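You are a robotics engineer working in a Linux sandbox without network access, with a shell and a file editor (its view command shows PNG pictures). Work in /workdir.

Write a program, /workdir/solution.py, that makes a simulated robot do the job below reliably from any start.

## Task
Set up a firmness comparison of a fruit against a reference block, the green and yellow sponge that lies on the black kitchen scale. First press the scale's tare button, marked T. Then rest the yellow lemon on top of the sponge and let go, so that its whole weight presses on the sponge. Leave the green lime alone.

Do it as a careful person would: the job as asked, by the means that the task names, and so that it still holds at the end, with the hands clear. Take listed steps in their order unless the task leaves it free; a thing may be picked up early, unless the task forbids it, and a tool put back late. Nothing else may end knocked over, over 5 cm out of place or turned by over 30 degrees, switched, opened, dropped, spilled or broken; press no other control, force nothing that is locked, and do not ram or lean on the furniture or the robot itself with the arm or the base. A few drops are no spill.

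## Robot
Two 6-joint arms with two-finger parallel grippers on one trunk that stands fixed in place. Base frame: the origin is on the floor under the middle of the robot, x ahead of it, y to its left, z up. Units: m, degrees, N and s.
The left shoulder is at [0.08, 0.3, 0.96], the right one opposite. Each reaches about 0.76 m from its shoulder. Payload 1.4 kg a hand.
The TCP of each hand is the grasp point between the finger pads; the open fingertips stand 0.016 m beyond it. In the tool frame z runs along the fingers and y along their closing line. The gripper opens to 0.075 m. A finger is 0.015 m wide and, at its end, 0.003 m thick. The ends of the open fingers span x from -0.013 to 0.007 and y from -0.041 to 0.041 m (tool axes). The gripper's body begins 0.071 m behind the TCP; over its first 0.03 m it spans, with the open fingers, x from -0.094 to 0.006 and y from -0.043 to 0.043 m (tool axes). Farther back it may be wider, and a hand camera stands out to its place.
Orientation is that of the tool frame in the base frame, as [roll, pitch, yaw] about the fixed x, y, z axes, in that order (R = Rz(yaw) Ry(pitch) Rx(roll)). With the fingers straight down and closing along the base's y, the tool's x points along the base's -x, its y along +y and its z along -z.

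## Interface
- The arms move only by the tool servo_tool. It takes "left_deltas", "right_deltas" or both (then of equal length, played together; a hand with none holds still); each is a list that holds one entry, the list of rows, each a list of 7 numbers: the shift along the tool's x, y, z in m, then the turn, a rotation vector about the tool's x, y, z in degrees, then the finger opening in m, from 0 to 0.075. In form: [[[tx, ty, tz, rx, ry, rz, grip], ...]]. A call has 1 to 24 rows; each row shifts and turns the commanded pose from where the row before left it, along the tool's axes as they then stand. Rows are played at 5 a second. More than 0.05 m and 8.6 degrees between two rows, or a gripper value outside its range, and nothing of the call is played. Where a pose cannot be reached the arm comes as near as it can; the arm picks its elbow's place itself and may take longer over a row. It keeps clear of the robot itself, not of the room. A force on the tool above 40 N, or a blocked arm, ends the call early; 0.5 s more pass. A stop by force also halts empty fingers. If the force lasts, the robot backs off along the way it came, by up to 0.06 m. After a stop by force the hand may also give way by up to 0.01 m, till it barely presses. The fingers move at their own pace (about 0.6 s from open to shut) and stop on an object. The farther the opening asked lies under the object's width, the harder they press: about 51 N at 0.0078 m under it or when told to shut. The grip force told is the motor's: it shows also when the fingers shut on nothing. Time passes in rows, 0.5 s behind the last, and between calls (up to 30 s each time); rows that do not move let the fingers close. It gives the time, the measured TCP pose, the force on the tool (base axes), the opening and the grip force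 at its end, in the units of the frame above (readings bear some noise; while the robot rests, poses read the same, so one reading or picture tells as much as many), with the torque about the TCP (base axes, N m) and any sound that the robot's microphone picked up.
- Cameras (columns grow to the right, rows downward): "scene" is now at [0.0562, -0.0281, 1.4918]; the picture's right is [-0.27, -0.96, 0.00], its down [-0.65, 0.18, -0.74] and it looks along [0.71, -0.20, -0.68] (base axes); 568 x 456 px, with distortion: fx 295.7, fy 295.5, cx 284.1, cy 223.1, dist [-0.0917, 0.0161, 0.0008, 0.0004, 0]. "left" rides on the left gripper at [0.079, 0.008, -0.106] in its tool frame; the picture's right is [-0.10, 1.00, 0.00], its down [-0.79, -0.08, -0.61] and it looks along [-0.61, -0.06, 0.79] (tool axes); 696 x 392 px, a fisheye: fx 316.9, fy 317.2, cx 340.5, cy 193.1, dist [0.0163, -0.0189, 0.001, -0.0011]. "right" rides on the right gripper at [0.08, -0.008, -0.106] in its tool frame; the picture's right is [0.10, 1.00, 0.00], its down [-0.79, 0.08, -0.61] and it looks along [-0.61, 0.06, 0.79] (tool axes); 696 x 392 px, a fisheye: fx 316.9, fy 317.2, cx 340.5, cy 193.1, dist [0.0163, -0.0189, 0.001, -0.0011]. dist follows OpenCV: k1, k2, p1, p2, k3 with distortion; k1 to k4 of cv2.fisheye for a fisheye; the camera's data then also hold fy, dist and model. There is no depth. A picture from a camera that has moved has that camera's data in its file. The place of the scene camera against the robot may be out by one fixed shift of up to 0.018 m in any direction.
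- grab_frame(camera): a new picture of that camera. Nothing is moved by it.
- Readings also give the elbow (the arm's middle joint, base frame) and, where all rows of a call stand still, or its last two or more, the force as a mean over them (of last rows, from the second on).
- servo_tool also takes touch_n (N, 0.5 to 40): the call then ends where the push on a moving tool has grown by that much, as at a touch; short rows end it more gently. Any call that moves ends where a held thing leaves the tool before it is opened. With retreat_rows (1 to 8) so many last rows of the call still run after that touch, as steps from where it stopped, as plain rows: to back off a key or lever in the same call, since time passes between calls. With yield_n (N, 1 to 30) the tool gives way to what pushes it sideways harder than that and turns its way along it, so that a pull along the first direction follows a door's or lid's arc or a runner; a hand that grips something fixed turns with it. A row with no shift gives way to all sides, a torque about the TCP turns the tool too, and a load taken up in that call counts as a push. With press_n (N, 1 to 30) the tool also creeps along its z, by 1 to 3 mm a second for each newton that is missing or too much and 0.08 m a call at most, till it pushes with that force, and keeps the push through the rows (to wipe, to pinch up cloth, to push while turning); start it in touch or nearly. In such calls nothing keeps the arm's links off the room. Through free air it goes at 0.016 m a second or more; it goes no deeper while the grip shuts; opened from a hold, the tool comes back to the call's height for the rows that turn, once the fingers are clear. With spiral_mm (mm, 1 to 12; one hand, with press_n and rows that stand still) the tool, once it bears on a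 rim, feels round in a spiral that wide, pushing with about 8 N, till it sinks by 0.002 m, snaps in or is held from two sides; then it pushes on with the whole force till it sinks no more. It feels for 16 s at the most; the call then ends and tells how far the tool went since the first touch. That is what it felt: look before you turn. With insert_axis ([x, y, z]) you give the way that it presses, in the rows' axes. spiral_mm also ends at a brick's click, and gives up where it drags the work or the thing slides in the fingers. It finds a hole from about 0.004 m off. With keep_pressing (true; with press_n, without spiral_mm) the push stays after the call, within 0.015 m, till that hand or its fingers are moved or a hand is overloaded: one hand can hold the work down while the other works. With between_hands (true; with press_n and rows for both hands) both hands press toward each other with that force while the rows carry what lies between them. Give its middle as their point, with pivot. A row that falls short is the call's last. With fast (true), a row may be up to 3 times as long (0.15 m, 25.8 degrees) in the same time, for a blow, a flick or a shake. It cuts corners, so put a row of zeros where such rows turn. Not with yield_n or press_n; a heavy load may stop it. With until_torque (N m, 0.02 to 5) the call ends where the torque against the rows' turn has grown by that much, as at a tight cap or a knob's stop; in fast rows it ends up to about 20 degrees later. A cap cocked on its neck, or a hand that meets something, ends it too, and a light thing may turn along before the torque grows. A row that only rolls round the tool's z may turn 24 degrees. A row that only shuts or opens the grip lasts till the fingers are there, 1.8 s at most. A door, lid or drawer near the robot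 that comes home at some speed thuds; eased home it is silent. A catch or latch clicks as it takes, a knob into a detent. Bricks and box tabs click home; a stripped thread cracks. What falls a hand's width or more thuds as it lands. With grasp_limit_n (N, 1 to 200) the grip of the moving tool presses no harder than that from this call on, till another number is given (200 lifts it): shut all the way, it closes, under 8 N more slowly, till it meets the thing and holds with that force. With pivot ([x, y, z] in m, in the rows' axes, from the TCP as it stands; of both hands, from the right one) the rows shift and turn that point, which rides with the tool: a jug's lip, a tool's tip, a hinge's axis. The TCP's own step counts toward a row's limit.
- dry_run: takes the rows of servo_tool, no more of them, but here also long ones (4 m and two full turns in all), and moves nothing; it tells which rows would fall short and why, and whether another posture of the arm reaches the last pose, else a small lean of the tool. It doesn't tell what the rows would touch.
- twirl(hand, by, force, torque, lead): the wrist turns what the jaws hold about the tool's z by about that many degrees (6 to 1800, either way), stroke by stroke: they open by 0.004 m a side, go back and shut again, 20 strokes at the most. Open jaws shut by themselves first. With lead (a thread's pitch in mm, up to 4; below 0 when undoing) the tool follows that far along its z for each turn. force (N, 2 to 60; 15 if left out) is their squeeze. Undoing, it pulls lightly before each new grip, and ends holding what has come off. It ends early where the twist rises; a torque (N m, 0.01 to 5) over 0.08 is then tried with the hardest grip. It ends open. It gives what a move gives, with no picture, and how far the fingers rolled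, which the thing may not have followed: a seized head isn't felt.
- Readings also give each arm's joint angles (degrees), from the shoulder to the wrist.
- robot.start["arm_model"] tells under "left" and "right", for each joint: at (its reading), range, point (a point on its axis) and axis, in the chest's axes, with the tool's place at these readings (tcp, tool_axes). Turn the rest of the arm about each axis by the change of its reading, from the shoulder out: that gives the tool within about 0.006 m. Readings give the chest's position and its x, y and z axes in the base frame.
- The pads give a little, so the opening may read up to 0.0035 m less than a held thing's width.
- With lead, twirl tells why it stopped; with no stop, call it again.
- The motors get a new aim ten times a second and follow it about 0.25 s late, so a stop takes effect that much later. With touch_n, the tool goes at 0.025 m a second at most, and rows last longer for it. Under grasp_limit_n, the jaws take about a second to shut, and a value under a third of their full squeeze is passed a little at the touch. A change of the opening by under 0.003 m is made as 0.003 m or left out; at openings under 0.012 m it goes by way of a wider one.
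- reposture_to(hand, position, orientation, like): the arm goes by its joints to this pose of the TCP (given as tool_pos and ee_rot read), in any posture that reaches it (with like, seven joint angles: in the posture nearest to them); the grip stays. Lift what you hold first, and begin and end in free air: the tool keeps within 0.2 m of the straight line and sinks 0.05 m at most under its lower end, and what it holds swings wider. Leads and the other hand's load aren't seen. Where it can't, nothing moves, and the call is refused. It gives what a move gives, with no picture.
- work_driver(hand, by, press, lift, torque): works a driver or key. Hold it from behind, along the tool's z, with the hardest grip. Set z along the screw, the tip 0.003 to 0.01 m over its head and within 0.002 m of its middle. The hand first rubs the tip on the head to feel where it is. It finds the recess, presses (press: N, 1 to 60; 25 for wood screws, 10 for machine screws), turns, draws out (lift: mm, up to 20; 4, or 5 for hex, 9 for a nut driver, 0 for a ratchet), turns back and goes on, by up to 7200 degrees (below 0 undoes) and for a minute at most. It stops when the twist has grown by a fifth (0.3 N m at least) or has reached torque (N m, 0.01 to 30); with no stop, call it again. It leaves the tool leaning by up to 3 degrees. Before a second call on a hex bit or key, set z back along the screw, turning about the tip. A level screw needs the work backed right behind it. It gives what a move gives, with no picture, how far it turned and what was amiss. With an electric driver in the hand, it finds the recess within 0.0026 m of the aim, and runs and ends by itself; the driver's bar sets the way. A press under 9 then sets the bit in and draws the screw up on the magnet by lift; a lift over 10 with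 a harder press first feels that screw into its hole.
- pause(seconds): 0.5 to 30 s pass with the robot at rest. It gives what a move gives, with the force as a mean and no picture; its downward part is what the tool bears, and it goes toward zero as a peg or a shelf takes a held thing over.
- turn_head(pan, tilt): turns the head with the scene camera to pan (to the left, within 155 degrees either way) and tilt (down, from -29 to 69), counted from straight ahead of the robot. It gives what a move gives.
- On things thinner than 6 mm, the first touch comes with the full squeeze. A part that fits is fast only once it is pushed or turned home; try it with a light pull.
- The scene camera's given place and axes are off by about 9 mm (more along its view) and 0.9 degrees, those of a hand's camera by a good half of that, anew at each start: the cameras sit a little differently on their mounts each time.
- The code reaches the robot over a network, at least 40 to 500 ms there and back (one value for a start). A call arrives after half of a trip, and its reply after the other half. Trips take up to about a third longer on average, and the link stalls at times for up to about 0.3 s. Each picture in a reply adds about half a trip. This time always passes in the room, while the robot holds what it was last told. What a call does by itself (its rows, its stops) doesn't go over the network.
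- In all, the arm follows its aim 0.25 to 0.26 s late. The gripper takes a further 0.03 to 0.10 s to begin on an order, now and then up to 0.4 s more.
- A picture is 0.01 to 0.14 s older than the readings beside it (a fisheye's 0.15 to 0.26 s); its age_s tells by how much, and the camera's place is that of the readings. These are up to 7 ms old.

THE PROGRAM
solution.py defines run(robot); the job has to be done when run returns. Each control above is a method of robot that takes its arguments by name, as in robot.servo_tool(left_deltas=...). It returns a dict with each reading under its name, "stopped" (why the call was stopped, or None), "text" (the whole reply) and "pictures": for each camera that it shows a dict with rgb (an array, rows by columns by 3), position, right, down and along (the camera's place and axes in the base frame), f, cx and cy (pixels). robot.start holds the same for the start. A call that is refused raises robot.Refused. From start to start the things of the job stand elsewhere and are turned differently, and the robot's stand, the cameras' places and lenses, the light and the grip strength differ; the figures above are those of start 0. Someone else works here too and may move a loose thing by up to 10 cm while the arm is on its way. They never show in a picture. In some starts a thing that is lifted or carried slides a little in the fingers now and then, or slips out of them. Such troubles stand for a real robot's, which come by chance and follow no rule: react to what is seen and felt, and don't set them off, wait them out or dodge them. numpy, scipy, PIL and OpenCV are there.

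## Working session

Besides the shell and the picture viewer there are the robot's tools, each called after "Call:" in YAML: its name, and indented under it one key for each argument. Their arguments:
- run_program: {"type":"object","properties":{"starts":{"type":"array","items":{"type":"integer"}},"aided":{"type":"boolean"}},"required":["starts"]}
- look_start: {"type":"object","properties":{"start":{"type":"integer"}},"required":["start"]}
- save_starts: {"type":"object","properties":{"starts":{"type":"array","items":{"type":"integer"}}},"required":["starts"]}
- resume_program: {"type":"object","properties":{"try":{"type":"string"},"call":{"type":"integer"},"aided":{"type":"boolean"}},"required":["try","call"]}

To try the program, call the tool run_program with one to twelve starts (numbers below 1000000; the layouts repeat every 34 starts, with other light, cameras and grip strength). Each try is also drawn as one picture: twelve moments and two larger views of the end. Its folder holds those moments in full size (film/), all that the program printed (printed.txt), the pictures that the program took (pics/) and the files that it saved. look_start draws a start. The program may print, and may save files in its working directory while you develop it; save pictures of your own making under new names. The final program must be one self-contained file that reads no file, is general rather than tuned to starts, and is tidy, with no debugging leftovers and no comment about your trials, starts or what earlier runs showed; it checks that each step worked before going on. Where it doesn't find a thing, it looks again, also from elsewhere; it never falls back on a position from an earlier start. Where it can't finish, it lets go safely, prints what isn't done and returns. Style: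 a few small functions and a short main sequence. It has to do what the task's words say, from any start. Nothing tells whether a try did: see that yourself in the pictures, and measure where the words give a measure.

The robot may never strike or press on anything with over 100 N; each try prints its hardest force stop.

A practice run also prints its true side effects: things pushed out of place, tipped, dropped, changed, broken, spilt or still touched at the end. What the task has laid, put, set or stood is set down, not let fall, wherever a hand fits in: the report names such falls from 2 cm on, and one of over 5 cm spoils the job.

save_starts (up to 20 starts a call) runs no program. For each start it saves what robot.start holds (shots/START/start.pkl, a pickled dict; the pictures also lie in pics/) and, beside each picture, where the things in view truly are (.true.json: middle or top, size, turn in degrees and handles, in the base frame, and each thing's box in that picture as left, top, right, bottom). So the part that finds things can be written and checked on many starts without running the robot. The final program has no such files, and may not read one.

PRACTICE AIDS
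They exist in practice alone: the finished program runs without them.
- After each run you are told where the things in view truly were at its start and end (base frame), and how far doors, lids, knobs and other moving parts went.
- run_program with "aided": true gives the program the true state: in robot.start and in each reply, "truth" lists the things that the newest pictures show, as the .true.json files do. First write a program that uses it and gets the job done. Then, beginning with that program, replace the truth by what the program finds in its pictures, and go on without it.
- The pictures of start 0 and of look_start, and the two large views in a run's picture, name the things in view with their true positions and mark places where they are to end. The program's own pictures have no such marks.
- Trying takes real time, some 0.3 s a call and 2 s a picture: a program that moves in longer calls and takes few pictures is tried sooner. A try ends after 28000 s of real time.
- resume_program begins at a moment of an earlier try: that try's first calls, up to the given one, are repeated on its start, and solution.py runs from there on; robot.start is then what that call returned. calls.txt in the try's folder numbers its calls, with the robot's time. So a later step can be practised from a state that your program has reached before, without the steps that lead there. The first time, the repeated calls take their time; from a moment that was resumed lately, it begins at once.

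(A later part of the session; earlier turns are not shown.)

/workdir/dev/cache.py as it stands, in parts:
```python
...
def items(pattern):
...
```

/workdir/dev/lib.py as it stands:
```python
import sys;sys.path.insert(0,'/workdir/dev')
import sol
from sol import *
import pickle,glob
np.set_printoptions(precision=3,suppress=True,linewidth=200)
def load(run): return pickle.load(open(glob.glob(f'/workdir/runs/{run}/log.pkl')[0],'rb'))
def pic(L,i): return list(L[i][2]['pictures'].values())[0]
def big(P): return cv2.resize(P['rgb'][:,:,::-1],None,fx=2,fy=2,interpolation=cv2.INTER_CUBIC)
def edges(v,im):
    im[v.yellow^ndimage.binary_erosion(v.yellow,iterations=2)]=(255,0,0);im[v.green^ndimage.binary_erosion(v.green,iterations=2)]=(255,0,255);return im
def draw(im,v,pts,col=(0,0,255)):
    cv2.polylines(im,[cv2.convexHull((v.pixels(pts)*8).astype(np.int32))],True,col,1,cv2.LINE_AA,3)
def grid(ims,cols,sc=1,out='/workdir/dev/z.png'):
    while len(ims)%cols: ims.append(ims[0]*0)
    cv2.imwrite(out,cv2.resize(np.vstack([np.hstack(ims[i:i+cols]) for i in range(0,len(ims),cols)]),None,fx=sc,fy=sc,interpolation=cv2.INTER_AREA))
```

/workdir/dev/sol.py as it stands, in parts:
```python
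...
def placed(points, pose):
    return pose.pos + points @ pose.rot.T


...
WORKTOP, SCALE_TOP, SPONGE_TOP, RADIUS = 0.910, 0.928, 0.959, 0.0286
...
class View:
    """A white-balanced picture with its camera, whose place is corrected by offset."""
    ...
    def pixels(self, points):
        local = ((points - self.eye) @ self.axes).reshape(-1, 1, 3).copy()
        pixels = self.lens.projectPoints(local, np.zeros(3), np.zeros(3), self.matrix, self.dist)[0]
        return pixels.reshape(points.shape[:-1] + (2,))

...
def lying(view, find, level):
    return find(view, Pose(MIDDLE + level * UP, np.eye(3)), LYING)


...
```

Call:
run_program:
  starts: [1,4,6,8,10,11,12,13,14,15,16,18]
  aided: true

```text
start 1: the program ran to its end; ended at 121 s after 70 calls; force stops 0; side effects: none; picture: runs/013_start1/film.png
truly, at the start (base frame, m): kitchen scale tare button middle [0.531, 0.104, 0.929], slid to -0.0 (shut 0.0, open 0.002); lemon middle [0.428, -0.12, 0.938]; sponge middle [0.635, 0.159, 0.944]; lime middle [0.507, 0.319, 0.933]; measuring jug middle [0.51, -0.365, 0.982], turned -90.0 degrees; kitchen scale middle [0.617, 0.159, 0.919], turned -90.0 degrees; top sink run drawer middle [0.624, 0.055, 0.787], slid to 0.0 (shut 0.0, open 0.475); kettle switch middle [0.649, -0.553, 0.948], turned to 0.0 degrees (shut 0.0, open 14.0); right sink run cupboard door middle [0.426, -0.495, 0.515], turned to 0.0 degrees (shut 0.0, open 94.0); kettle base middle [0.721, -0.468, 0.921], turned -70.0 degrees
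truly, at the end (base frame, m): kitchen scale tare button middle [0.531, 0.104, 0.929], slid to -0.0 (shut 0.0, open 0.002); lemon middle [0.631, 0.16, 0.987]; sponge middle [0.635, 0.159, 0.944]; measuring jug middle [0.51, -0.365, 0.982], turned -90.0 degrees; lime middle [0.507, 0.319, 0.933]
truly, parts that move: kitchen scale tare button slides from 0 (shut) to 2 (open) mm: -0 at the start, -0 to 2 on the way, -0 at the end; top sink run drawer slides from 0 (shut) to 475 (open) mm: 0 at the start, 0 to 0 on the way, 0 at the end; kettle switch turns from 0 (shut) to 14 (open) degrees: 0 at the start, 0 to 0 on the way, 0 at the end; right sink run cupboard door turns from 0 (shut) to 94 (open) degrees: 0 at the start, 0 to 0 on the way, 0 at the end; second sink run drawer slides from 0 (shut) to 475 (open) mm: 0 at the start, 0 to 0 on the way, 0 at the end
Done: the scale is tared and the lemon rests on the sponge.

start 4: the program ran to its end; ended at 135 s after 77 calls; force stops 0; side effects: none; picture: runs/013_start4/film.png
truly, at the start (base frame, m): kitchen scale tare button middle [0.531, 0.173, 0.929], slid to -0.0 (shut 0.0, open 0.002); lemon middle [0.517, 0.021, 0.938]; sponge middle [0.635, 0.228, 0.944]; lime middle [0.507, 0.388, 0.933]; measuring jug middle [0.51, -0.315, 0.982], turned -90.0 degrees; kitchen scale middle [0.617, 0.228, 0.919], turned -90.0 degrees; top sink run drawer middle [0.624, 0.105, 0.787], slid to 0.0 (shut 0.0, open 0.475); kettle switch middle [0.649, -0.503, 0.948], turned to 0.0 degrees (shut 0.0, open 14.0); right sink run cupboard door middle [0.426, -0.445, 0.515], turned to 0.0 degrees (shut 0.0, open 94.0); second sink run drawer middle [0.624, 0.105, 0.641], slid to 0.0 (shut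 0.0, open 0.475)
truly, at the end (base frame, m): kitchen scale tare button middle [0.531, 0.173, 0.929], slid to -0.0 (shut 0.0, open 0.002); lemon middle [0.631, 0.235, 0.986]; sponge middle [0.636, 0.228, 0.944]; measuring jug middle [0.51, -0.315, 0.982], turned -90.0 degrees; lime middle [0.507, 0.388, 0.933]
truly, parts that move: kitchen scale tare button slides from 0 (shut) to 2 (open) mm: -0 at the start, -0 to 2 on the way, -0 at the end; top sink run drawer slides from 0 (shut) to 475 (open) mm: 0 at the start, 0 to 0 on the way, 0 at the end; kettle switch turns from 0 (shut) to 14 (open) degrees: 0 at the start, 0 to 0 on the way, 0 at the end; right sink run cupboard door turns from 0 (shut) to 94 (open) degrees: 0 at the start, 0 to 0 on the way, 0 at the end; second sink run drawer slides from 0 (shut) to 475 (open) mm: 0 at the start, 0 to 0 on the way, 0 at the end
Done: the scale is tared and the lemon rests on the sponge.

start 6: the program ran to its end; ended at 117 s after 66 calls; force stops 0; side effects: none; picture: runs/013_start6/film.png
truly, at the start (base frame, m): kitchen scale tare button middle [0.531, 0.045, 0.929], slid to -0.0 (shut 0.0, open 0.002); lemon middle [0.535, -0.157, 0.938]; sponge middle [0.635, 0.1, 0.944]; lime middle [0.507, 0.26, 0.933]; measuring jug middle [0.51, -0.315, 0.982], turned -90.0 degrees; kitchen scale middle [0.617, 0.1, 0.919], turned -90.0 degrees; top sink run drawer middle [0.624, 0.105, 0.787], slid to 0.0 (shut 0.0, open 0.475); right sink run cupboard door middle [0.426, -0.445, 0.515], turned to 0.0 degrees (shut 0.0, open 94.0); kettle switch middle [0.649, -0.503, 0.948], turned to 0.0 degrees (shut 0.0, open 14.0); second sink run drawer middle [0.624, 0.105, 0.641], slid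 to 0.0 (shut 0.0, open 0.475)
truly, at the end (base frame, m): kitchen scale tare button middle [0.531, 0.045, 0.929], slid to -0.0 (shut 0.0, open 0.002); lemon middle [0.633, 0.095, 0.987]; sponge middle [0.64, 0.098, 0.944]; measuring jug middle [0.51, -0.315, 0.982], turned -90.0 degrees; lime middle [0.507, 0.26, 0.933]
truly, parts that move: kitchen scale tare button slides from 0 (shut) to 2 (open) mm: -0 at the start, -0 to 2 on the way, -0 at the end; top sink run drawer slides from 0 (shut) to 475 (open) mm: 0 at the start, 0 to 0 on the way, 0 at the end; right sink run cupboard door turns from 0 (shut) to 94 (open) degrees: 0 at the start, 0 to 0 on the way, 0 at the end; kettle switch turns from 0 (shut) to 14 (open) degrees: 0 at the start, 0 to 0 on the way, 0 at the end; second sink run drawer slides from 0 (shut) to 475 (open) mm: 0 at the start, 0 to 0 on the way, 0 at the end; kettle lid turns from 0 (shut) to 82 (open) degrees: -0 at the start, -0 to -0 on the way, -0 at the end
Done: the scale is tared and the lemon rests on the sponge.

start 8: the program ran to its end; ended at 128 s after 64 calls; force stops 0; side effects: none; picture: runs/013_start8/film.png
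truly, at the start (base frame, m): kitchen scale tare button middle [0.481, 0.12, 0.929], slid to -0.0 (shut 0.0, open 0.002); lemon middle [0.565, 0.002, 0.938]; sponge middle [0.585, 0.175, 0.944]; lime middle [0.457, 0.335, 0.933]; measuring jug middle [0.46, -0.365, 0.982], turned -90.0 degrees; kitchen scale middle [0.567, 0.175, 0.919], turned -90.0 degrees; kettle switch middle [0.599, -0.553, 0.948], turned to 0.0 degrees (shut 0.0, open 14.0); top sink run drawer middle [0.574, 0.055, 0.787], slid to 0.0 (shut 0.0, open 0.475); kettle lid middle [0.673, -0.471, 1.125], turned to -0.0 degrees (shut 0.0, open 82.0); kettle middle [0.682, -0.498, 1.024], turned -70.0 degrees
truly, at the end (base frame, m): kitchen scale tare button middle [0.481, 0.12, 0.929], slid to -0.0 (shut 0.0, open 0.002); lemon middle [0.588, 0.171, 0.986]; sponge middle [0.585, 0.175, 0.944]; measuring jug middle [0.46, -0.365, 0.982], turned -90.0 degrees; lime middle [0.457, 0.335, 0.933]; kettle switch middle [0.599, -0.553, 0.948], turned to 0.0 degrees (shut 0.0, open 14.0); kettle lid middle [0.673, -0.471, 1.125], turned to -0.0 degrees (shut 0.0, open 82.0)
truly, parts that move: kitchen scale tare button slides from 0 (shut) to 2 (open) mm: -0 at the start, -0 to 2 on the way, -0 at the end; kettle switch turns from 0 (shut) to 14 (open) degrees: 0 at the start, 0 to 0 on the way, 0 at the end; top sink run drawer slides from 0 (shut) to 475 (open) mm: 0 at the start, 0 to 0 on the way, 0 at the end; kettle lid turns from 0 (shut) to 82 (open) degrees: -0 at the start, -0 to -0 on the way, -0 at the end; second sink run drawer slides from 0 (shut) to 475 (open) mm: 0 at the start, 0 to 0 on the way, 0 at the end; third sink run drawer slides from 0 (shut) to 475 (open) mm: 0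 at the start, 0 to 0 on the way, 0 at the end
Done: the scale is tared and the lemon rests on the sponge.

start 10: the program ran to its end; ended at 125 s after 70 calls; force stops 0; side effects: none; picture: runs/013_start10/film.png
truly, at the start (base frame, m): kitchen scale tare button middle [0.49, 0.06, 0.929], slid to -0.0 (shut 0.0, open 0.002); lemon middle [0.426, -0.155, 0.938]; sponge middle [0.594, 0.115, 0.944]; lime middle [0.466, 0.275, 0.933]; measuring jug middle [0.513, -0.365, 0.982], turned -92.0 degrees; kitchen scale middle [0.576, 0.115, 0.919], turned -90.0 degrees; top sink run drawer middle [0.624, 0.055, 0.787], slid to 0.0 (shut 0.0, open 0.475); kettle switch middle [0.649, -0.553, 0.948], turned to 0.0 degrees (shut 0.0, open 14.0); right sink run cupboard door middle [0.426, -0.495, 0.515], turned to 0.0 degrees (shut 0.0, open 94.0); kettle base middle [0.721, -0.468, 0.921], turned -70.0 degrees
truly, at the end (base frame, m): kitchen scale tare button middle [0.49, 0.06, 0.929], slid to -0.0 (shut 0.0, open 0.002); lemon middle [0.595, 0.109, 0.986]; sponge middle [0.594, 0.115, 0.944]; measuring jug middle [0.513, -0.365, 0.982], turned -92.0 degrees; lime middle [0.466, 0.275, 0.933]
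truly, parts that move: kitchen scale tare button slides from 0 (shut) to 2 (open) mm: -0 at the start, -0 to 1.5 on the way, -0 at the end; top sink run drawer slides from 0 (shut) to 475 (open) mm: 0 at the start, 0 to 0 on the way, 0 at the end; kettle switch turns from 0 (shut) to 14 (open) degrees: 0 at the start, 0 to 0 on the way, 0 at the end; right sink run cupboard door turns from 0 (shut) to 94 (open) degrees: 0 at the start, 0 to 0 on the way, 0 at the end; second sink run drawer slides from 0 (shut) to 475 (open) mm: 0 at the start, 0 to 0 on the way, 0 at the end
Done: the scale is tared and the lemon rests on the sponge.

start 11: the program ran to its end; ended at 124 s after 70 calls; force stops 0; side effects: none; picture: runs/013_start11/film.png
truly, at the start (base frame, m): kitchen scale tare button middle [0.496, 0.06, 0.929], slid to -0.0 (shut 0.0, open 0.002); lemon middle [0.474, -0.142, 0.938]; sponge middle [0.6, 0.115, 0.944]; lime middle [0.472, 0.275, 0.933]; measuring jug middle [0.51, -0.365, 0.982], turned -90.0 degrees; kitchen scale middle [0.582, 0.115, 0.919], turned -90.0 degrees; top sink run drawer middle [0.624, 0.055, 0.787], slid to 0.0 (shut 0.0, open 0.475); kettle switch middle [0.649, -0.553, 0.948], turned to 0.0 degrees (shut 0.0, open 14.0); right sink run cupboard door middle [0.426, -0.495, 0.515], turned to 0.0 degrees (shut 0.0, open 94.0)
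truly, at the end (base frame, m): kitchen scale tare button middle [0.496, 0.06, 0.929], slid to -0.0 (shut 0.0, open 0.002); lemon middle [0.6, 0.108, 0.987]; sponge middle [0.602, 0.115, 0.944]; measuring jug middle [0.51, -0.365, 0.982], turned -90.0 degrees; lime middle [0.472, 0.275, 0.933]
truly, parts that move: kitchen scale tare button slides from 0 (shut) to 2 (open) mm: -0 at the start, -0 to 2 on the way, -0 at the end; top sink run drawer slides from 0 (shut) to 475 (open) mm: 0 at the start, 0 to 0 on the way, 0 at the end; kettle switch turns from 0 (shut) to 14 (open) degrees: 0 at the start, 0 to 0 on the way, 0 at the end; right sink run cupboard door turns from 0 (shut) to 94 (open) degrees: 0 at the start, 0 to 0 on the way, 0 at the end; second sink run drawer slides from 0 (shut) to 475 (open) mm: 0 at the start, 0 to 0 on the way, 0 at the end; kettle lid turns from 0 (shut) to 82 (open) degrees: -0 at the start, -0 to -0 on the way, -0 at the end
Done: the scale is tared and the lemon rests on the sponge.

start 12: the program ran to its end; ended at 141 s after 68 calls; force stops 0; side effects: none; picture: runs/013_start12/film.png
truly, at the start (base frame, m): kitchen scale tare button middle [0.531, 0.074, 0.929], slid to -0.0 (shut 0.0, open 0.002); lemon middle [0.434, -0.123, 0.938]; sponge middle [0.635, 0.129, 0.944]; lime middle [0.507, 0.289, 0.933]; measuring jug middle [0.51, -0.415, 0.982], turned -90.0 degrees; kitchen scale middle [0.617, 0.129, 0.919], turned -90.0 degrees; top sink run drawer middle [0.624, 0.005, 0.787], slid to 0.0 (shut 0.0, open 0.475)
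truly, at the end (base frame, m): kitchen scale tare button middle [0.531, 0.074, 0.929], slid to -0.0 (shut 0.0, open 0.002); lemon middle [0.633, 0.135, 0.987]; sponge middle [0.638, 0.133, 0.944]; measuring jug middle [0.51, -0.415, 0.982], turned -90.0 degrees; lime middle [0.507, 0.289, 0.933]
truly, parts that move: kitchen scale tare button slides from 0 (shut) to 2 (open) mm: -0 at the start, -0 to 2 on the way, -0 at the end; top sink run drawer slides from 0 (shut) to 475 (open) mm: 0 at the start, 0 to 0 on the way, 0 at the end; second sink run drawer slides from 0 (shut) to 475 (open) mm: 0 at the start, 0 to 0 on the way, 0 at the end
Done: the scale is tared and the lemon rests on the sponge.

start 13: the program ran to its end; ended at 115 s after 61 calls; force stops 0; side effects: none; picture: runs/013_start13/film.png
truly, at the start (base frame, m): kitchen scale tare button middle [0.481, -0.048, 0.929], slid to -0.0 (shut 0.0, open 0.002); lemon middle [0.551, -0.213, 0.938]; sponge middle [0.585, 0.007, 0.944]; lime middle [0.457, 0.167, 0.933]; measuring jug middle [0.46, -0.515, 0.982], turned -90.0 degrees; kitchen scale middle [0.567, 0.007, 0.919], turned -90.0 degrees; kettle switch middle [0.599, -0.703, 0.948], turned to 0.0 degrees (shut 0.0, open 14.0)
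truly, at the end (base frame, m): kitchen scale tare button middle [0.481, -0.048, 0.929], slid to -0.0 (shut 0.0, open 0.002); lemon middle [0.584, 0.009, 0.987]; sponge middle [0.584, 0.006, 0.944]; measuring jug middle [0.46, -0.515, 0.982], turned -90.0 degrees; lime middle [0.457, 0.167, 0.933]
truly, parts that move: kitchen scale tare button slides from 0 (shut) to 2 (open) mm: -0 at the start, -0 to 2 on the way, -0 at the end; kettle switch turns from 0 (shut) to 14 (open) degrees: 0 at the start, 0 to 0 on the way, 0 at the end; top sink run drawer slides from 0 (shut) to 475 (open) mm: 0 at the start, 0 to 0 on the way, 0 at the end; second sink run drawer slides from 0 (shut) to 475 (open) mm: 0 at the start, 0 to 0 on the way, 0 at the end
Done: the scale is tared and the lemon rests on the sponge.

start 14: the program ran to its end; ended at 165 s after 94 calls; force stops 0; side effects: none; picture: runs/013_start14/film.png
truly, at the start (base frame, m): kitchen scale tare button middle [0.481, 0.067, 0.929], slid to -0.0 (shut 0.0, open 0.002); lemon middle [0.543, -0.16, 0.938]; sponge middle [0.585, 0.122, 0.944]; lime middle [0.457, 0.282, 0.933]; measuring jug middle [0.46, -0.415, 0.982], turned -90.0 degrees; kitchen scale middle [0.567, 0.122, 0.919], turned -90.0 degrees; kettle switch middle [0.599, -0.603, 0.948], turned to 0.0 degrees (shut 0.0, open 14.0); kettle lid middle [0.673, -0.521, 1.125], turned to -0.0 degrees (shut 0.0, open 82.0)
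truly, at the end (base frame, m): kitchen scale tare button middle [0.481, 0.067, 0.929], slid to -0.0 (shut 0.0, open 0.002); lemon middle [0.58, 0.122, 0.987]; sponge middle [0.585, 0.122, 0.944]; measuring jug middle [0.46, -0.415, 0.982], turned -90.0 degrees; lime middle [0.457, 0.282, 0.933]; kettle switch middle [0.599, -0.603, 0.948], turned to 0.0 degrees (shut 0.0, open 14.0); kettle lid middle [0.673, -0.521, 1.125], turned to -0.0 degrees (shut 0.0, open 82.0)
truly, parts that move: kitchen scale tare button slides from 0 (shut) to 2 (open) mm: -0 at the start, -0 to 1.2 on the way, -0 at the end; kettle switch turns from 0 (shut) to 14 (open) degrees: 0 at the start, 0 to 0 on the way, 0 at the end; kettle lid turns from 0 (shut) to 82 (open) degrees: -0 at the start, -0 to -0 on the way, -0 at the end; top sink run drawer slides from 0 (shut) to 475 (open) mm: 0 at the start, 0 to 0 on the way, 0 at the end; second sink run drawer slides from 0 (shut) to 475 (open) mm: 0 at the start, 0 to 0 on the way, 0 at the end
Done: the scale is tared and the lemon rests on the sponge.

start 15: the program ran to its end; ended at 141 s after 68 calls; force stops 0; side effects: none; picture: runs/013_start15/film.png
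truly, at the start (base frame, m): kitchen scale tare button middle [0.531, -0.034, 0.929], slid to -0.0 (shut 0.0, open 0.002); lemon middle [0.441, -0.198, 0.938]; sponge middle [0.635, 0.021, 0.944]; measuring jug middle [0.51, -0.365, 0.982], turned -90.0 degrees; lime middle [0.507, 0.181, 0.933]; top sink run drawer middle [0.624, 0.055, 0.787], slid to 0.0 (shut 0.0, open 0.475); kitchen scale middle [0.617, 0.021, 0.919], turned -90.0 degrees; kettle switch middle [0.649, -0.553, 0.948], turned to 0.0 degrees (shut 0.0, open 14.0); right sink run cupboard door middle [0.426, -0.495, 0.515], turned to 0.0 degrees (shut 0.0, open 94.0); kettle base middle [0.721, -0.468, 0.921], turned -70.0 degrees
truly, at the end (base frame, m): kitchen scale tare button middle [0.531, -0.034, 0.929], slid to -0.0 (shut 0.0, open 0.002); lemon middle [0.633, 0.025, 0.986]; sponge middle [0.635, 0.021, 0.944]; measuring jug middle [0.51, -0.365, 0.982], turned -90.0 degrees
truly, parts that move: kitchen scale tare button slides from 0 (shut) to 2 (open) mm: -0 at the start, -0 to 2 on the way, -0 at the end; top sink run drawer slides from 0 (shut) to 475 (open) mm: 0 at the start, 0 to 0 on the way, 0 at the end; kettle switch turns from 0 (shut) to 14 (open) degrees: 0 at the start, 0 to 0 on the way, 0 at the end; right sink run cupboard door turns from 0 (shut) to 94 (open) degrees: 0 at the start, 0 to 0 on the way, 0 at the end; second sink run drawer slides from 0 (shut) to 475 (open) mm: 0 at the start, 0 to 0 on the way, 0 at the end; kettle lid turns from 0 (shut) to 82 (open) degrees: -0 at the start, -0 to -0 on the way, -0 at the end
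Done: the scale is tared and the lemon rests on the sponge.

start 16: the program ran to its end; ended at 110 s after 61 calls; force stops 0; side effects: none; picture: runs/013_start16/film.png
truly, at the start (base frame, m): kitchen scale tare button middle [0.481, -0.02, 0.929], slid to -0.0 (shut 0.0, open 0.002); lemon middle [0.528, -0.157, 0.938]; sponge middle [0.585, 0.035, 0.944]; lime middle [0.457, 0.195, 0.933]; measuring jug middle [0.46, -0.365, 0.982], turned -90.0 degrees; kettle switch middle [0.599, -0.553, 0.948], turned to 0.0 degrees (shut 0.0, open 14.0); kitchen scale middle [0.567, 0.035, 0.919], turned -90.0 degrees; top sink run drawer middle [0.574, 0.055, 0.787], slid to 0.0 (shut 0.0, open 0.475); kettle lid middle [0.673, -0.471, 1.125], turned to -0.0 degrees (shut 0.0, open 82.0); kettle middle [0.682, -0.498, 1.024], turned -70.0 degrees
truly, at the end (base frame, m): kitchen scale tare button middle [0.481, -0.02, 0.929], slid to -0.0 (shut 0.0, open 0.002); lemon middle [0.58, 0.032, 0.987]; sponge middle [0.586, 0.035, 0.944]; measuring jug middle [0.46, -0.365, 0.982], turned -90.0 degrees; lime middle [0.457, 0.195, 0.933]; kettle switch middle [0.599, -0.553, 0.948], turned to 0.0 degrees (shut 0.0, open 14.0); kettle lid middle [0.673, -0.471, 1.125], turned to -0.0 degrees (shut 0.0, open 82.0)
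truly, parts that move: kitchen scale tare button slides from 0 (shut) to 2 (open) mm: -0 at the start, -0 to 2 on the way, -0 at the end; kettle switch turns from 0 (shut) to 14 (open) degrees: 0 at the start, 0 to 0 on the way, 0 at the end; top sink run drawer slides from 0 (shut) to 475 (open) mm: 0 at the start, 0 to 0 on the way, 0 at the end; kettle lid turns from 0 (shut) to 82 (open) degrees: -0 at the start, -0 to -0 on the way, -0 at the end; second sink run drawer slides from 0 (shut) to 475 (open) mm: 0 at the start, 0 to 0 on the way, 0 at the end
Done: the scale is tared and the lemon rests on the sponge.

start 18: the program ran to its end; ended at 120 s after 68 calls; force stops 0; side effects: none; picture: runs/013_start18/film.png
truly, at the start (base frame, m): kitchen scale tare button middle [0.531, 0.09, 0.929], slid to -0.0 (shut 0.0, open 0.002); lemon middle [0.483, -0.078, 0.938]; sponge middle [0.635, 0.145, 0.944]; lime middle [0.507, 0.305, 0.933]; measuring jug middle [0.51, -0.265, 0.982], turned -90.0 degrees; kitchen scale middle [0.617, 0.145, 0.919], turned -90.0 degrees; top sink run drawer middle [0.624, 0.155, 0.787], slid to 0.0 (shut 0.0, open 0.475); kettle switch middle [0.649, -0.453, 0.948], turned to 0.0 degrees (shut 0.0, open 14.0); right sink run cupboard door middle [0.426, -0.395, 0.515], turned to 0.0 degrees (shut 0.0, open 94.0); kettle base middle [0.721, -0.368, 0.921], turned -70.0 degrees; second sink run drawer middle [0.624, 0.155, 0.641], slid to 0.0 (shut 0.0, open 0.475); kettle middle [0.732, -0.398, 1.024], turned -70.0 degrees
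truly, at the end (base frame, m): kitchen scale tare button middle [0.531, 0.09, 0.929], slid to -0.0 (shut 0.0, open 0.002); lemon middle [0.636, 0.143, 0.987]; sponge middle [0.64, 0.143, 0.944]; lime middle [0.507, 0.305, 0.933]; measuring jug middle [0.51, -0.265, 0.982], turned -90.0 degrees
truly, parts that move: kitchen scale tare button slides from 0 (shut) to 2 (open) mm: -0 at the start, -0 to 1.7 on the way, -0 at the end; top sink run drawer slides from 0 (shut) to 475 (open) mm: 0 at the start, 0 to 0 on the way, 0 at the end; kettle switch turns from 0 (shut) to 14 (open) degrees: 0 at the start, 0 to 0 on the way, 0 at the end; right sink run cupboard door turns from 0 (shut) to 94 (open) degrees: 0 at the start, 0 to 0 on the way, 0 at the end; second sink run drawer slides from 0 (shut) to 475 (open) mm: 0 at the start, 0 to 0 on the way, 0 at the end; kettle lid turns from 0 (shut) to 82 (open) degrees: -0 at the start, -0 to -0 on the way, -0 at the end
Done: the scale is tared and the lemon rests on the sponge.
```

```bash
cd /workdir/dev && cat > t36.py <<'E'
# the display in the last head picture of each run
from lib import *
ims=[]
for d in sorted({d for p in sys.argv[1:] for d in glob.glob('/workdir/runs/'+p)}):
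    run=d.split('/')[-1];L=load(run)
    i=[i for i,(n,k,r) in enumerate(L) if k.get('camera')=='scene'][-1]
    P=pic(L,i);v=View(P,np.zeros(3));im=big(P)
    s=lying(v,find_scale,SCALE_TOP)
    c=v.pixels(placed(np.array([[.07,0,0]]),s))[0].astype(int);sl=np.s_[c[1]-100:c[1]+80,c[0]-90:c[0]+90]
    ims.append(cv2.putText(cv2.resize(im[sl],(360,360),interpolation=cv2.INTER_CUBIC),run+' '+str(i),(5,20),0,0.6,(0,0,255),2))
grid(ims,5,1)
E
python3 t36.py '012*' '013*'
```

```text
(no output)
```

View /workdir/dev/z.png

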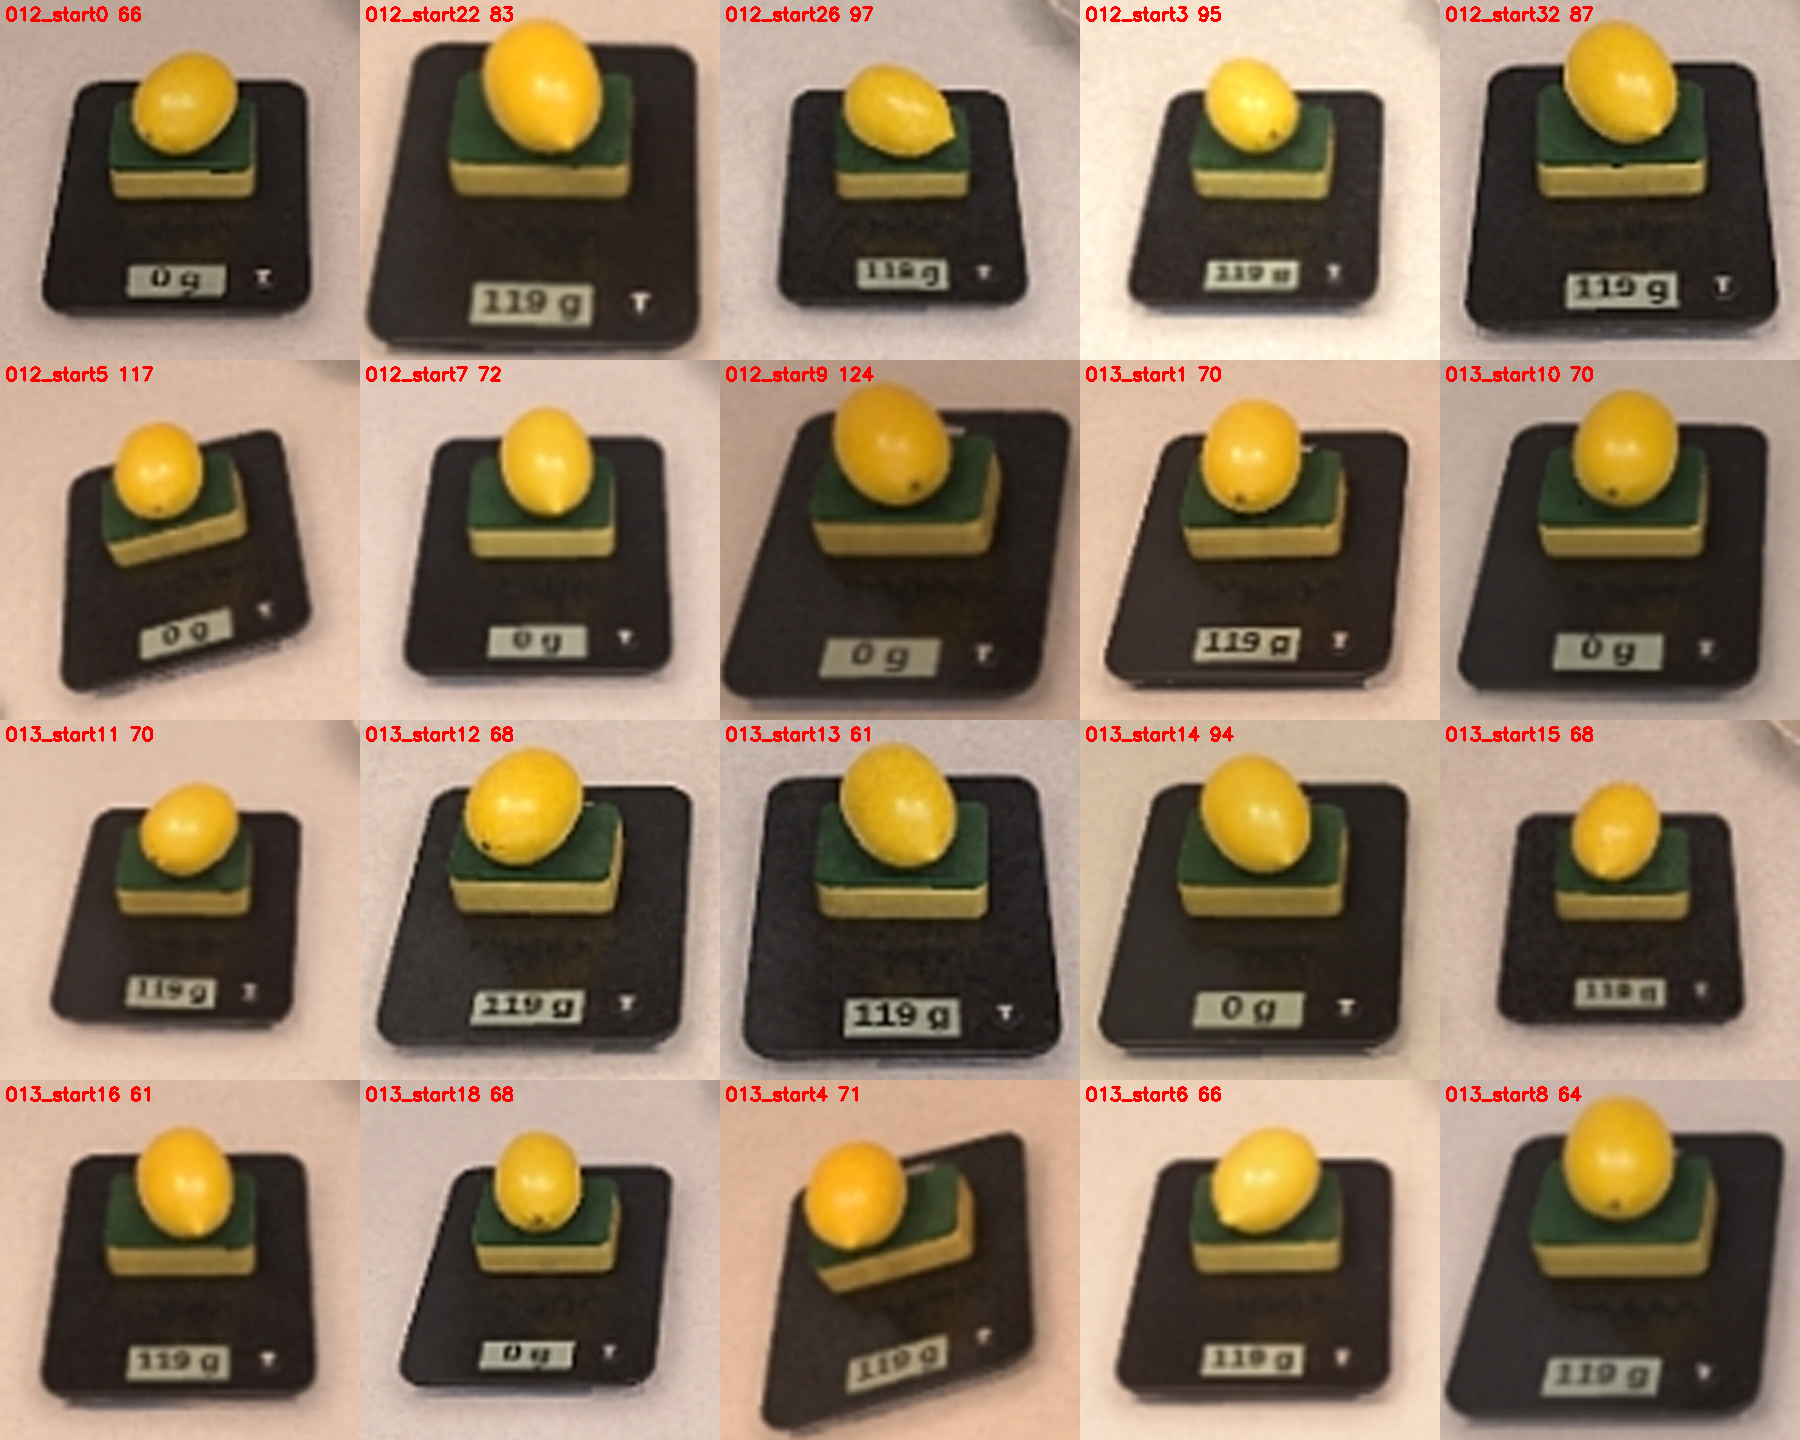

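```bash
cd /workdir && cat > dev/exp4.py <<'E'


def run(robot):
    ims = []
    for wait in 0.5, 10, 30, 30:
        robot.pause(seconds=wait)
        r = robot.grab_frame(camera="scene")
        T = {t['name']: t for t in r['truth']}
        print(T['lemon']['centre'], T['lemon']['corners'][0], T['sponge']['centre'])
        ims.append(r['pictures']['scene']['rgb'][:, :, ::-1])
    print({k: v for k, v in T['kitchen scale'].items() if k != 'corners'})
    cv2.imwrite('wait.png', cv2.resize(np.hstack([i[80:260, 150:330] for i in ims]), None, fx=2.4, fy=2.4, interpolation=cv2.INTER_CUBIC))
E
cat dev/sol.py dev/exp4.py > solution.py; tail -3 runs/013_start1/calls.txt | cut -c1-200; tail -2 runs/013_start10/calls.txt | cut -c1-200
cd dev; python3 - <<'E'
from lib import *
for run in '012_start5','012_start9','012_start7','013_start4':
    L=load(run)
    for i,(n,k,r) in enumerate(L):
        T={t['name']:t for t in r.get('truth',[])}
        if n=='grab_frame' and 'lemon' in T and T['lemon']['centre'][2]>.97 and k['camera']=='scene': print(run,i,T['lemon']['centre'],T['lemon']['corners'][0],T['sponge']['centre'])
E
```

```text
68 119.7 s reposture_to
69 120.8 s turn_head
70 120.9 s grab_frame
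69 124.4 s turn_head
70 124.5 s grab_frame
012_start5 70 [0.629, 0.106, 0.986] [0.673, 0.092, 0.987] [0.639, 0.111, 0.944]
012_start5 72 [0.629, 0.106, 0.986] [0.673, 0.092, 0.987] [0.639, 0.111, 0.944]
012_start5 74 [0.629, 0.106, 0.986] [0.673, 0.092, 0.987] [0.639, 0.111, 0.944]
012_start5 113 [0.635, 0.109, 0.987] [0.682, 0.107, 0.987] [0.64, 0.112, 0.944]
012_start5 115 [0.635, 0.109, 0.987] [0.682, 0.107, 0.987] [0.64, 0.112, 0.944]
012_start5 117 [0.635, 0.109, 0.987] [0.682, 0.107, 0.987] [0.64, 0.112, 0.944]
012_start9 98 [0.583, 0.196, 0.986] [0.623, 0.219, 0.985] [0.586, 0.196, 0.944]
012_start9 107 [0.583, 0.196, 0.986] [0.623, 0.219, 0.985] [0.586, 0.196, 0.944]
012_start9 116 [0.583, 0.196, 0.986] [0.623, 0.219, 0.985] [0.586, 0.196, 0.944]
012_start9 124 [0.583, 0.196, 0.986] [0.623, 0.219, 0.985] [0.586, 0.196, 0.944]
012_start7 63 [0.585, 0.044, 0.987] [0.623, 0.05, 0.989] [0.585, 0.048, 0.944]
012_start7 72 [0.585, 0.044, 0.987] [0.623, 0.05, 0.989] [0.585, 0.048, 0.944]
013_start4 67 [0.631, 0.235, 0.986] [0.669, 0.23, 0.985] [0.636, 0.228, 0.944]
013_start4 69 [0.631, 0.235, 0.986] [0.669, 0.23, 0.985] [0.636, 0.228, 0.944]
013_start4 71 [0.631, 0.235, 0.986] [0.669, 0.23, 0.985] [0.636, 0.228, 0.944]
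```

Call:
resume_program:
  try: "013_start1"
  call: 70
  aided: true

```text
start 1: the program crashed; ended at 195 s after 8 calls; force stops 0; side effects: none; picture: runs/014_start1/film.png
truly, at the start (base frame, m): kitchen scale tare button middle [0.531, 0.104, 0.929], slid to -0.0 (shut 0.0, open 0.002); lemon middle [0.428, -0.12, 0.938]; sponge middle [0.635, 0.159, 0.944]; lime middle [0.507, 0.319, 0.933]; measuring jug middle [0.51, -0.365, 0.982], turned -90.0 degrees; kitchen scale middle [0.617, 0.159, 0.919], turned -90.0 degrees; top sink run drawer middle [0.624, 0.055, 0.787], slid to 0.0 (shut 0.0, open 0.475); kettle switch middle [0.649, -0.553, 0.948], turned to 0.0 degrees (shut 0.0, open 14.0); right sink run cupboard door middle [0.426, -0.495, 0.515], turned to 0.0 degrees (shut 0.0, open 94.0); kettle base middle [0.721, -0.468, 0.921], turned -70.0 degrees
truly, at the end (base frame, m): kitchen scale tare button middle [0.531, 0.104, 0.929], slid to -0.0 (shut 0.0, open 0.002); lemon middle [0.631, 0.16, 0.987]; sponge middle [0.635, 0.159, 0.944]; measuring jug middle [0.51, -0.365, 0.982], turned -90.0 degrees; lime middle [0.507, 0.319, 0.933]
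truly, parts that move: kitchen scale tare button slides from 0 (shut) to 2 (open) mm: -0 at the start, -0 to 2 on the way, -0 at the end; top sink run drawer slides from 0 (shut) to 475 (open) mm: 0 at the start, 0 to 0 on the way, 0 at the end; kettle switch turns from 0 (shut) to 14 (open) degrees: 0 at the start, 0 to 0 on the way, 0 at the end; right sink run cupboard door turns from 0 (shut) to 94 (open) degrees: 0 at the start, 0 to 0 on the way, 0 at the end; second sink run drawer slides from 0 (shut) to 475 (open) mm: 0 at the start, 0 to 0 on the way, 0 at the end
[0.631, 0.16, 0.987] [0.678, 0.159, 0.986] [0.635, 0.159, 0.944]
[0.631, 0.16, 0.987] [0.678, 0.159, 0.986] [0.635, 0.159, 0.944]
[0.631, 0.16, 0.987] [0.678, 0.159, 0.986] [0.635, 0.159, 0.944]
[0.631, 0.16, 0.987] [0.678, 0.159, 0.986] [0.635, 0.159, 0.944]
Traceback (most recent call last):
  File "solution.py", line 690, in run
    print({k: v for k, v in T['kitchen scale'].items() if k != 'corners'})
                            ~^^^^^^^^^^^^^^^^^
KeyError: 'kitchen scale'
```

```bash
cd /workdir && sed -i "/kitchen scale/d" dev/exp4.py && cat dev/sol.py dev/exp4.py > solution.py; ls runs/014_start1 runs/014_start1/pics | tail -20; cd dev; python3 - <<'E'
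from lib import *
ims=[]
for f in sorted(glob.glob('/workdir/runs/014_start1/pics/*scene.png'))[-4:]:
    ims.append(cv2.putText(cv2.resize(cv2.imread(f)[90:240,130:280],(360,360),interpolation=cv2.INTER_CUBIC),f[-14:],(5,20),0,.6,(0,0,255),2))
for run,idx in ('012_start5',(70,74,113)),('012_start9',(98,107)),('012_start7',(63,)):
    L=load(run)
    for i in idx:
        P=pic(L,i);v=View(P,np.zeros(3));im=big(P)
        s=lying(v,find_scale,SCALE_TOP)
        c=v.pixels(placed(np.array([[.07,0,0]]),s))[0].astype(int);sl=np.s_[c[1]-100:c[1]+80,c[0]-90:c[0]+90]
        ims.append(cv2.putText(cv2.resize(im[sl],(360,360),interpolation=cv2.INTER_CUBIC),run+' '+str(i),(5,20),0,0.6,(0,0,255),2))
grid(ims,5,.9)
E
```

```text
runs/014_start1:
calls.txt
film
film.png
pics
printed.txt
solution.py

runs/014_start1/pics:
088_scene.json
088_scene.png
090_scene.json
090_scene.png
093_scene.json
093_scene.png
096_scene.json
096_scene.png
099_scene.json
099_scene.png
```

View /workdir/dev/z.png

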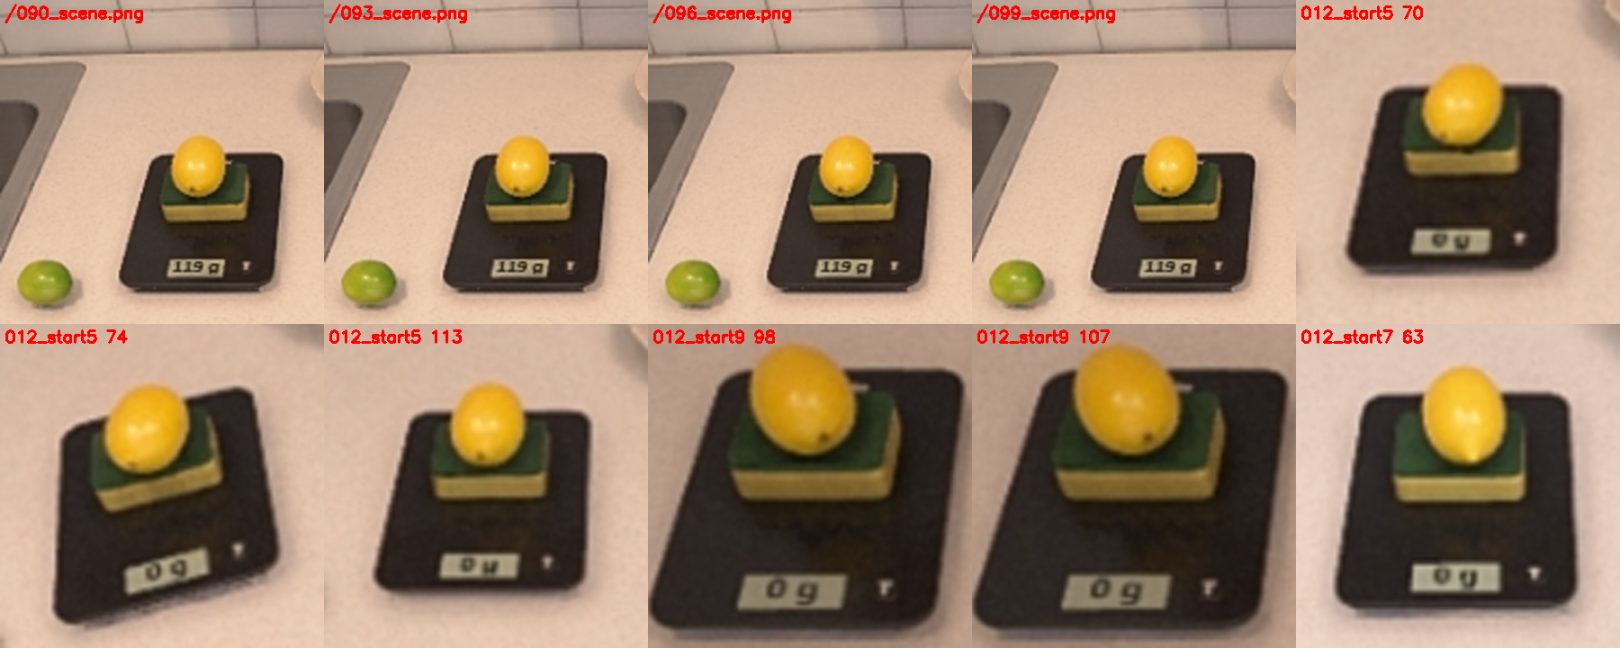

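```bash
cd /workdir && for r in 007_start9 008_start9 009_start33 010_start9; do echo "== $r"; sed -n '/^def run/,$p' runs/$r/solution.py | tail -32 | grep -vE '^\s*$' | tail -26; cat runs/$r/printed.txt | head -20; done; tail -22 runs/013_start10/trace.txt | cut -c1-140
```

```text
== 007_start9
            else:
                move_lemon(scene, arms)
        except Trouble as trouble:
            print(f"Looking afresh: {trouble}.")
    print("Not done.")
def run(robot):
    arm = Arm(robot, "left", 1)
    def snap(tag, cam="scene"):
        P = robot.grab_frame(camera=cam)["pictures"][cam]
        cv2.imwrite(f"x_{tag}.png", P["rgb"][:, :, ::-1])
    snap("0")
    robot.pause(seconds=10); snap("1")
    rot = hand_rot(0.0, np.radians(26))
    spot = np.array([0.52, 0.15, 0.927])
    arm.lens_shift = np.array([3.7, 0.5, -1.1]) / 1000
    arm.enter(Pose(spot + 0.06 * UP - rot @ SHUT_TIP, rot))
    arm.set_grip(0.0, grasp_limit_n=14)
    arm.bring(SHUT_TIP, spot + 0.012 * UP)
    snap("2", "left")
    for i in range(6):
        arm.shift(-0.005 * UP, step=0.002)
        print(i, arm.pose.pos, arm.pose.pos - arm.aim.pos, arm.heard)
        snap(f"3{i}", "left")
    arm.shift(0.06 * UP)
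    snap("4", "left")
    robot.pause(seconds=3); snap("5", "left")
0 [0.5175 0.1502 0.9582] [ 0.00029364  0.00248883 -0.00183612] None
1 [0.5173 0.1495 0.9531] [ 9.36400516e-05  1.78882722e-03 -1.93611971e-03] None
2 [0.5175 0.1492 0.9491] [ 0.00029364  0.00148883 -0.00093612] None
3 [0.5178 0.1491 0.9458] [0.00059364 0.00138883 0.00076388] None
4 [0.5178 0.1492 0.9457] [0.00059364 0.00148883 0.00566388] None
5 [0.5177 0.1493 0.9454] [0.00049364 0.00158883 0.01036388] None
== 008_start9
            if not tared:
                offset = (press_tare(scene, arms).pos - scene.scale.pos) * [1, 1, 0]
                tared = True
            elif scene.lemon.pos[2] > scene.sponge.pos[2] + RADIUS / 2:
                print("Done: the scale is tared and the lemon rests on the sponge.")
                return
            else:
                move_lemon(scene, arms)
        except Trouble as trouble:
            print(f"Looking afresh: {trouble}.")
    print("Not done.")
def run(robot):
    arm = Arm(robot, "left", 1)
    arm.grip = 0.0
    def snap(tag, cam="scene"):
        P = robot.grab_frame(camera=cam)["pictures"][cam]
        cv2.imwrite(f"x_{tag}.png", P["rgb"][:, :, ::-1])
    print(arm.pose.pos)
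    arm.play([[0.0] * 7] * 10, press_n=2, insert_axis=(-UP @ arm.aim.rot).tolist())
    print(arm.pose.pos)
    snap("0"); snap("0h", "left")
    arm.aim = arm.pose
    let_go(arm)
    snap("1")
    arm.park()
    snap("2")
[0.5925 0.1974 0.9843]
[0.5969 0.1963 0.9795]
== 009_start33
            if not tared:
                offset = (press_tare(scene, arms).pos - scene.scale.pos) * [1, 1, 0]
                tared = True
            elif scene.lemon.pos[2] > scene.sponge.pos[2] + RADIUS / 2:
                print("Done: the scale is tared and the lemon rests on the sponge.")
                return
            else:
                move_lemon(scene, arms)
        except Trouble as trouble:
            print(f"Looking afresh: {trouble}.")
    print("Not done.")
def run(robot):
    arm = Arm(robot, "left", 1)
    arm.grip = 0.0
    def snap(tag, cam="scene"):
        P = robot.grab_frame(camera=cam)["pictures"][cam]
        cv2.imwrite(f"x_{tag}.png", P["rgb"][:, :, ::-1])
    for _ in range(4):
        robot.pause(seconds=30)
    arm.shift(np.array([0.0, -0.002, -0.0066]))
    print(arm.pose.pos)
    snap("0"); snap("0h", "left")
    let_go(arm)
    snap("1")
    arm.park()
    snap("2")
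[0.5524 0.1635 0.991 ]
== 010_start9
                move_lemon(scene, arms)
        except Trouble as trouble:
            print(f"Looking afresh: {trouble}.")
    print("Not done.")
def run(robot):
    arm = Arm(robot, "left", 1)
    arm.grip = 0.0
    n = [0]
    def snap(tag, cam="scene"):
        P = robot.grab_frame(camera=cam)["pictures"][cam]
        cv2.imwrite(f"x_{n[0]:02d}_{tag}.png", P["rgb"][:, :, ::-1]); n[0] += 1
        print(tag, arm.pose.pos, arm.pose.pos - arm.aim.pos, arm.width)
    snap("start")
    for i in range(4):
        arm.shift(-0.004 * UP, step=0.002); snap("down")
    robot.pause(seconds=3); snap("wait")
    for i in range(2):
        arm.shift(0.006 * UP, step=0.002); snap("up")
    arm.set_grip(0.06, 0.06); snap("open60")
    snap("open60")
    arm.set_grip(0.075); snap("open75")
    robot.pause(seconds=3); snap("wait")
    arm.shift(-STAND_OFF * arm.aim.rot[:, 2]); snap("back")
    robot.pause(seconds=3); snap("wait")
    arm.park()
    snap("parked")
start [0.5924 0.1976 0.9845] [0. 0. 0.] 0.0555
down [0.5936 0.1969 0.9831] [ 0.0012 -0.0007  0.0026] 0.0555
down [0.5949 0.1969 0.9813] [ 0.0025 -0.0007  0.0048] 0.0555
down [0.5964 0.1966 0.9802] [ 0.004  -0.001   0.0077] 0.0555
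down [0.5981 0.1963 0.9792] [ 0.0057 -0.0013  0.0107] 0.0555
wait [0.5981 0.1963 0.9792] [ 0.0057 -0.0013  0.0107] 0.0555
up [0.5976 0.1963 0.9796] [ 0.0052 -0.0013  0.0051] 0.0555
up [0.5949 0.1968 0.9816] [ 0.0025 -0.0008  0.0011] 0.0555
open60 [0.5949 0.1963 0.9827] [ 0.0025 -0.0013  0.0022] 0.0596
open60 [0.5949 0.1963 0.9827] [ 0.0025 -0.0013  0.0022] 0.0596
open75 [0.5949 0.1958 0.9829] [ 0.0025 -0.0018  0.0024] 0.0747
wait [0.5949 0.1958 0.9829] [ 0.0025 -0.0018  0.0024] 0.0747
back [0.5364 0.2082 1.0452] [6.52638826e-03 6.30570293e-06 8.39022777e-04] 0.0747
wait [0.5364 0.2082 1.0452] [6.52638826e-03 6.30570293e-06 8.39022777e-04] 0.0747
parked [0.244  0.4835 1.1563] [ 0.00152127  0.00102127 -0.00392725] 0.0747
51    left t 88.6 pos [ 428.8 -169.3  949.8] lag [2.2 0.1 6. ] F [-1.6, 2.1, 0.3] w 0.0547 11.0
51 in_hand [ 2.4 -2.1  1.2] [-161.   47.   27.] 
54    left t 100.7 pos [ 553.   104.7 1039.7] lag [-3.6 -1.2 -4.5] F [-4.0, 1.2, -3.0] w 0.0547 10.9
55 find_lemon [ 550.5  104.5 1037.1] [ -0.  -6. 167.] 0.72
55 in_hand [ 3.6 -0.3  0.1] [-167.   50.   18.] 
55 find_sponge [597.3 112.4 970.7] [ 1. -3. -2.] 0.82
56    left t 102.9 pos [ 580.6  113.7 1015.9] lag [-5.8  0.5 -5.5] F [-11.4, 4.8, -5.7] w 0.0547 10.5
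57    left t 103.7 pos [ 585.1  111.7 1017.8] lag [-3.4  0.2 -4.6] F [-8.6, 3.5, -4.8] w 0.0547 10.7
58    left t 104.5 pos [ 584.5  111.2 1017.7] lag [-1.7 -0.6 -3.8] F [3.0, -1.2, 1.2] w 0.0547 11.1
59 find_lemon [ 581.7  111.2 1015.1] [ -0.  -6. 170.] 0.72
59 in_hand [ 3.8 -0.  -0.1] [-169.   50.   16.] 
59 find_sponge [597.6 112.5 968.1] [ 2. -4. -2.] 0.77
60    left t 106.1 pos [ 591.   111.4 1006.2] lag [-4.7 -0.9 -0.8] F [-2.8, 0.6, -1.1] w 0.0547 11.3
61    left t 107.0 pos [592.8 112.6 998.3] lag [-5.9  0.  -5.7] F [-3.3, 0.6, 0.2] w 0.0547 10.4
62    left t 107.8 pos [ 597.2  110.3 1005.8] lag [-2.8 -1.4 -3. ] F [-6.7, 3.2, -5.7] w 0.0547 11.0
64    left t 112.5 pos [599.8 109.8 990.7] lag [ 0.1  0.6 -3.8] F [2.2, -1.4, 0.9] w 0.0746 0.1
65    left t 115.1 pos [ 539.9  110.4 1050.4] lag [ 4.9  1.2 -6.6] F [-0.2, -0.2, -2.6] w 0.0746 0.0
67    left t 122.4 pos [ 245.   482.3 1157. ] lag [ 2.5 -0.2 -3.2] F [1.7, -1.1, -0.3] w 0.0746 0.1
68    reposture 123.2 [ 1.5 -0.1 -2.6]
70 find_scale [498.8 106.8 927.7] [ 0.  0. -0.] 0.88
70 find_sponge [603.1 106.3 959.9] [ 0.  0. -0.] 0.86
70 find_lemon [601.5  99.8 989. ] [ -0.  -0. -14.] 0.85
```

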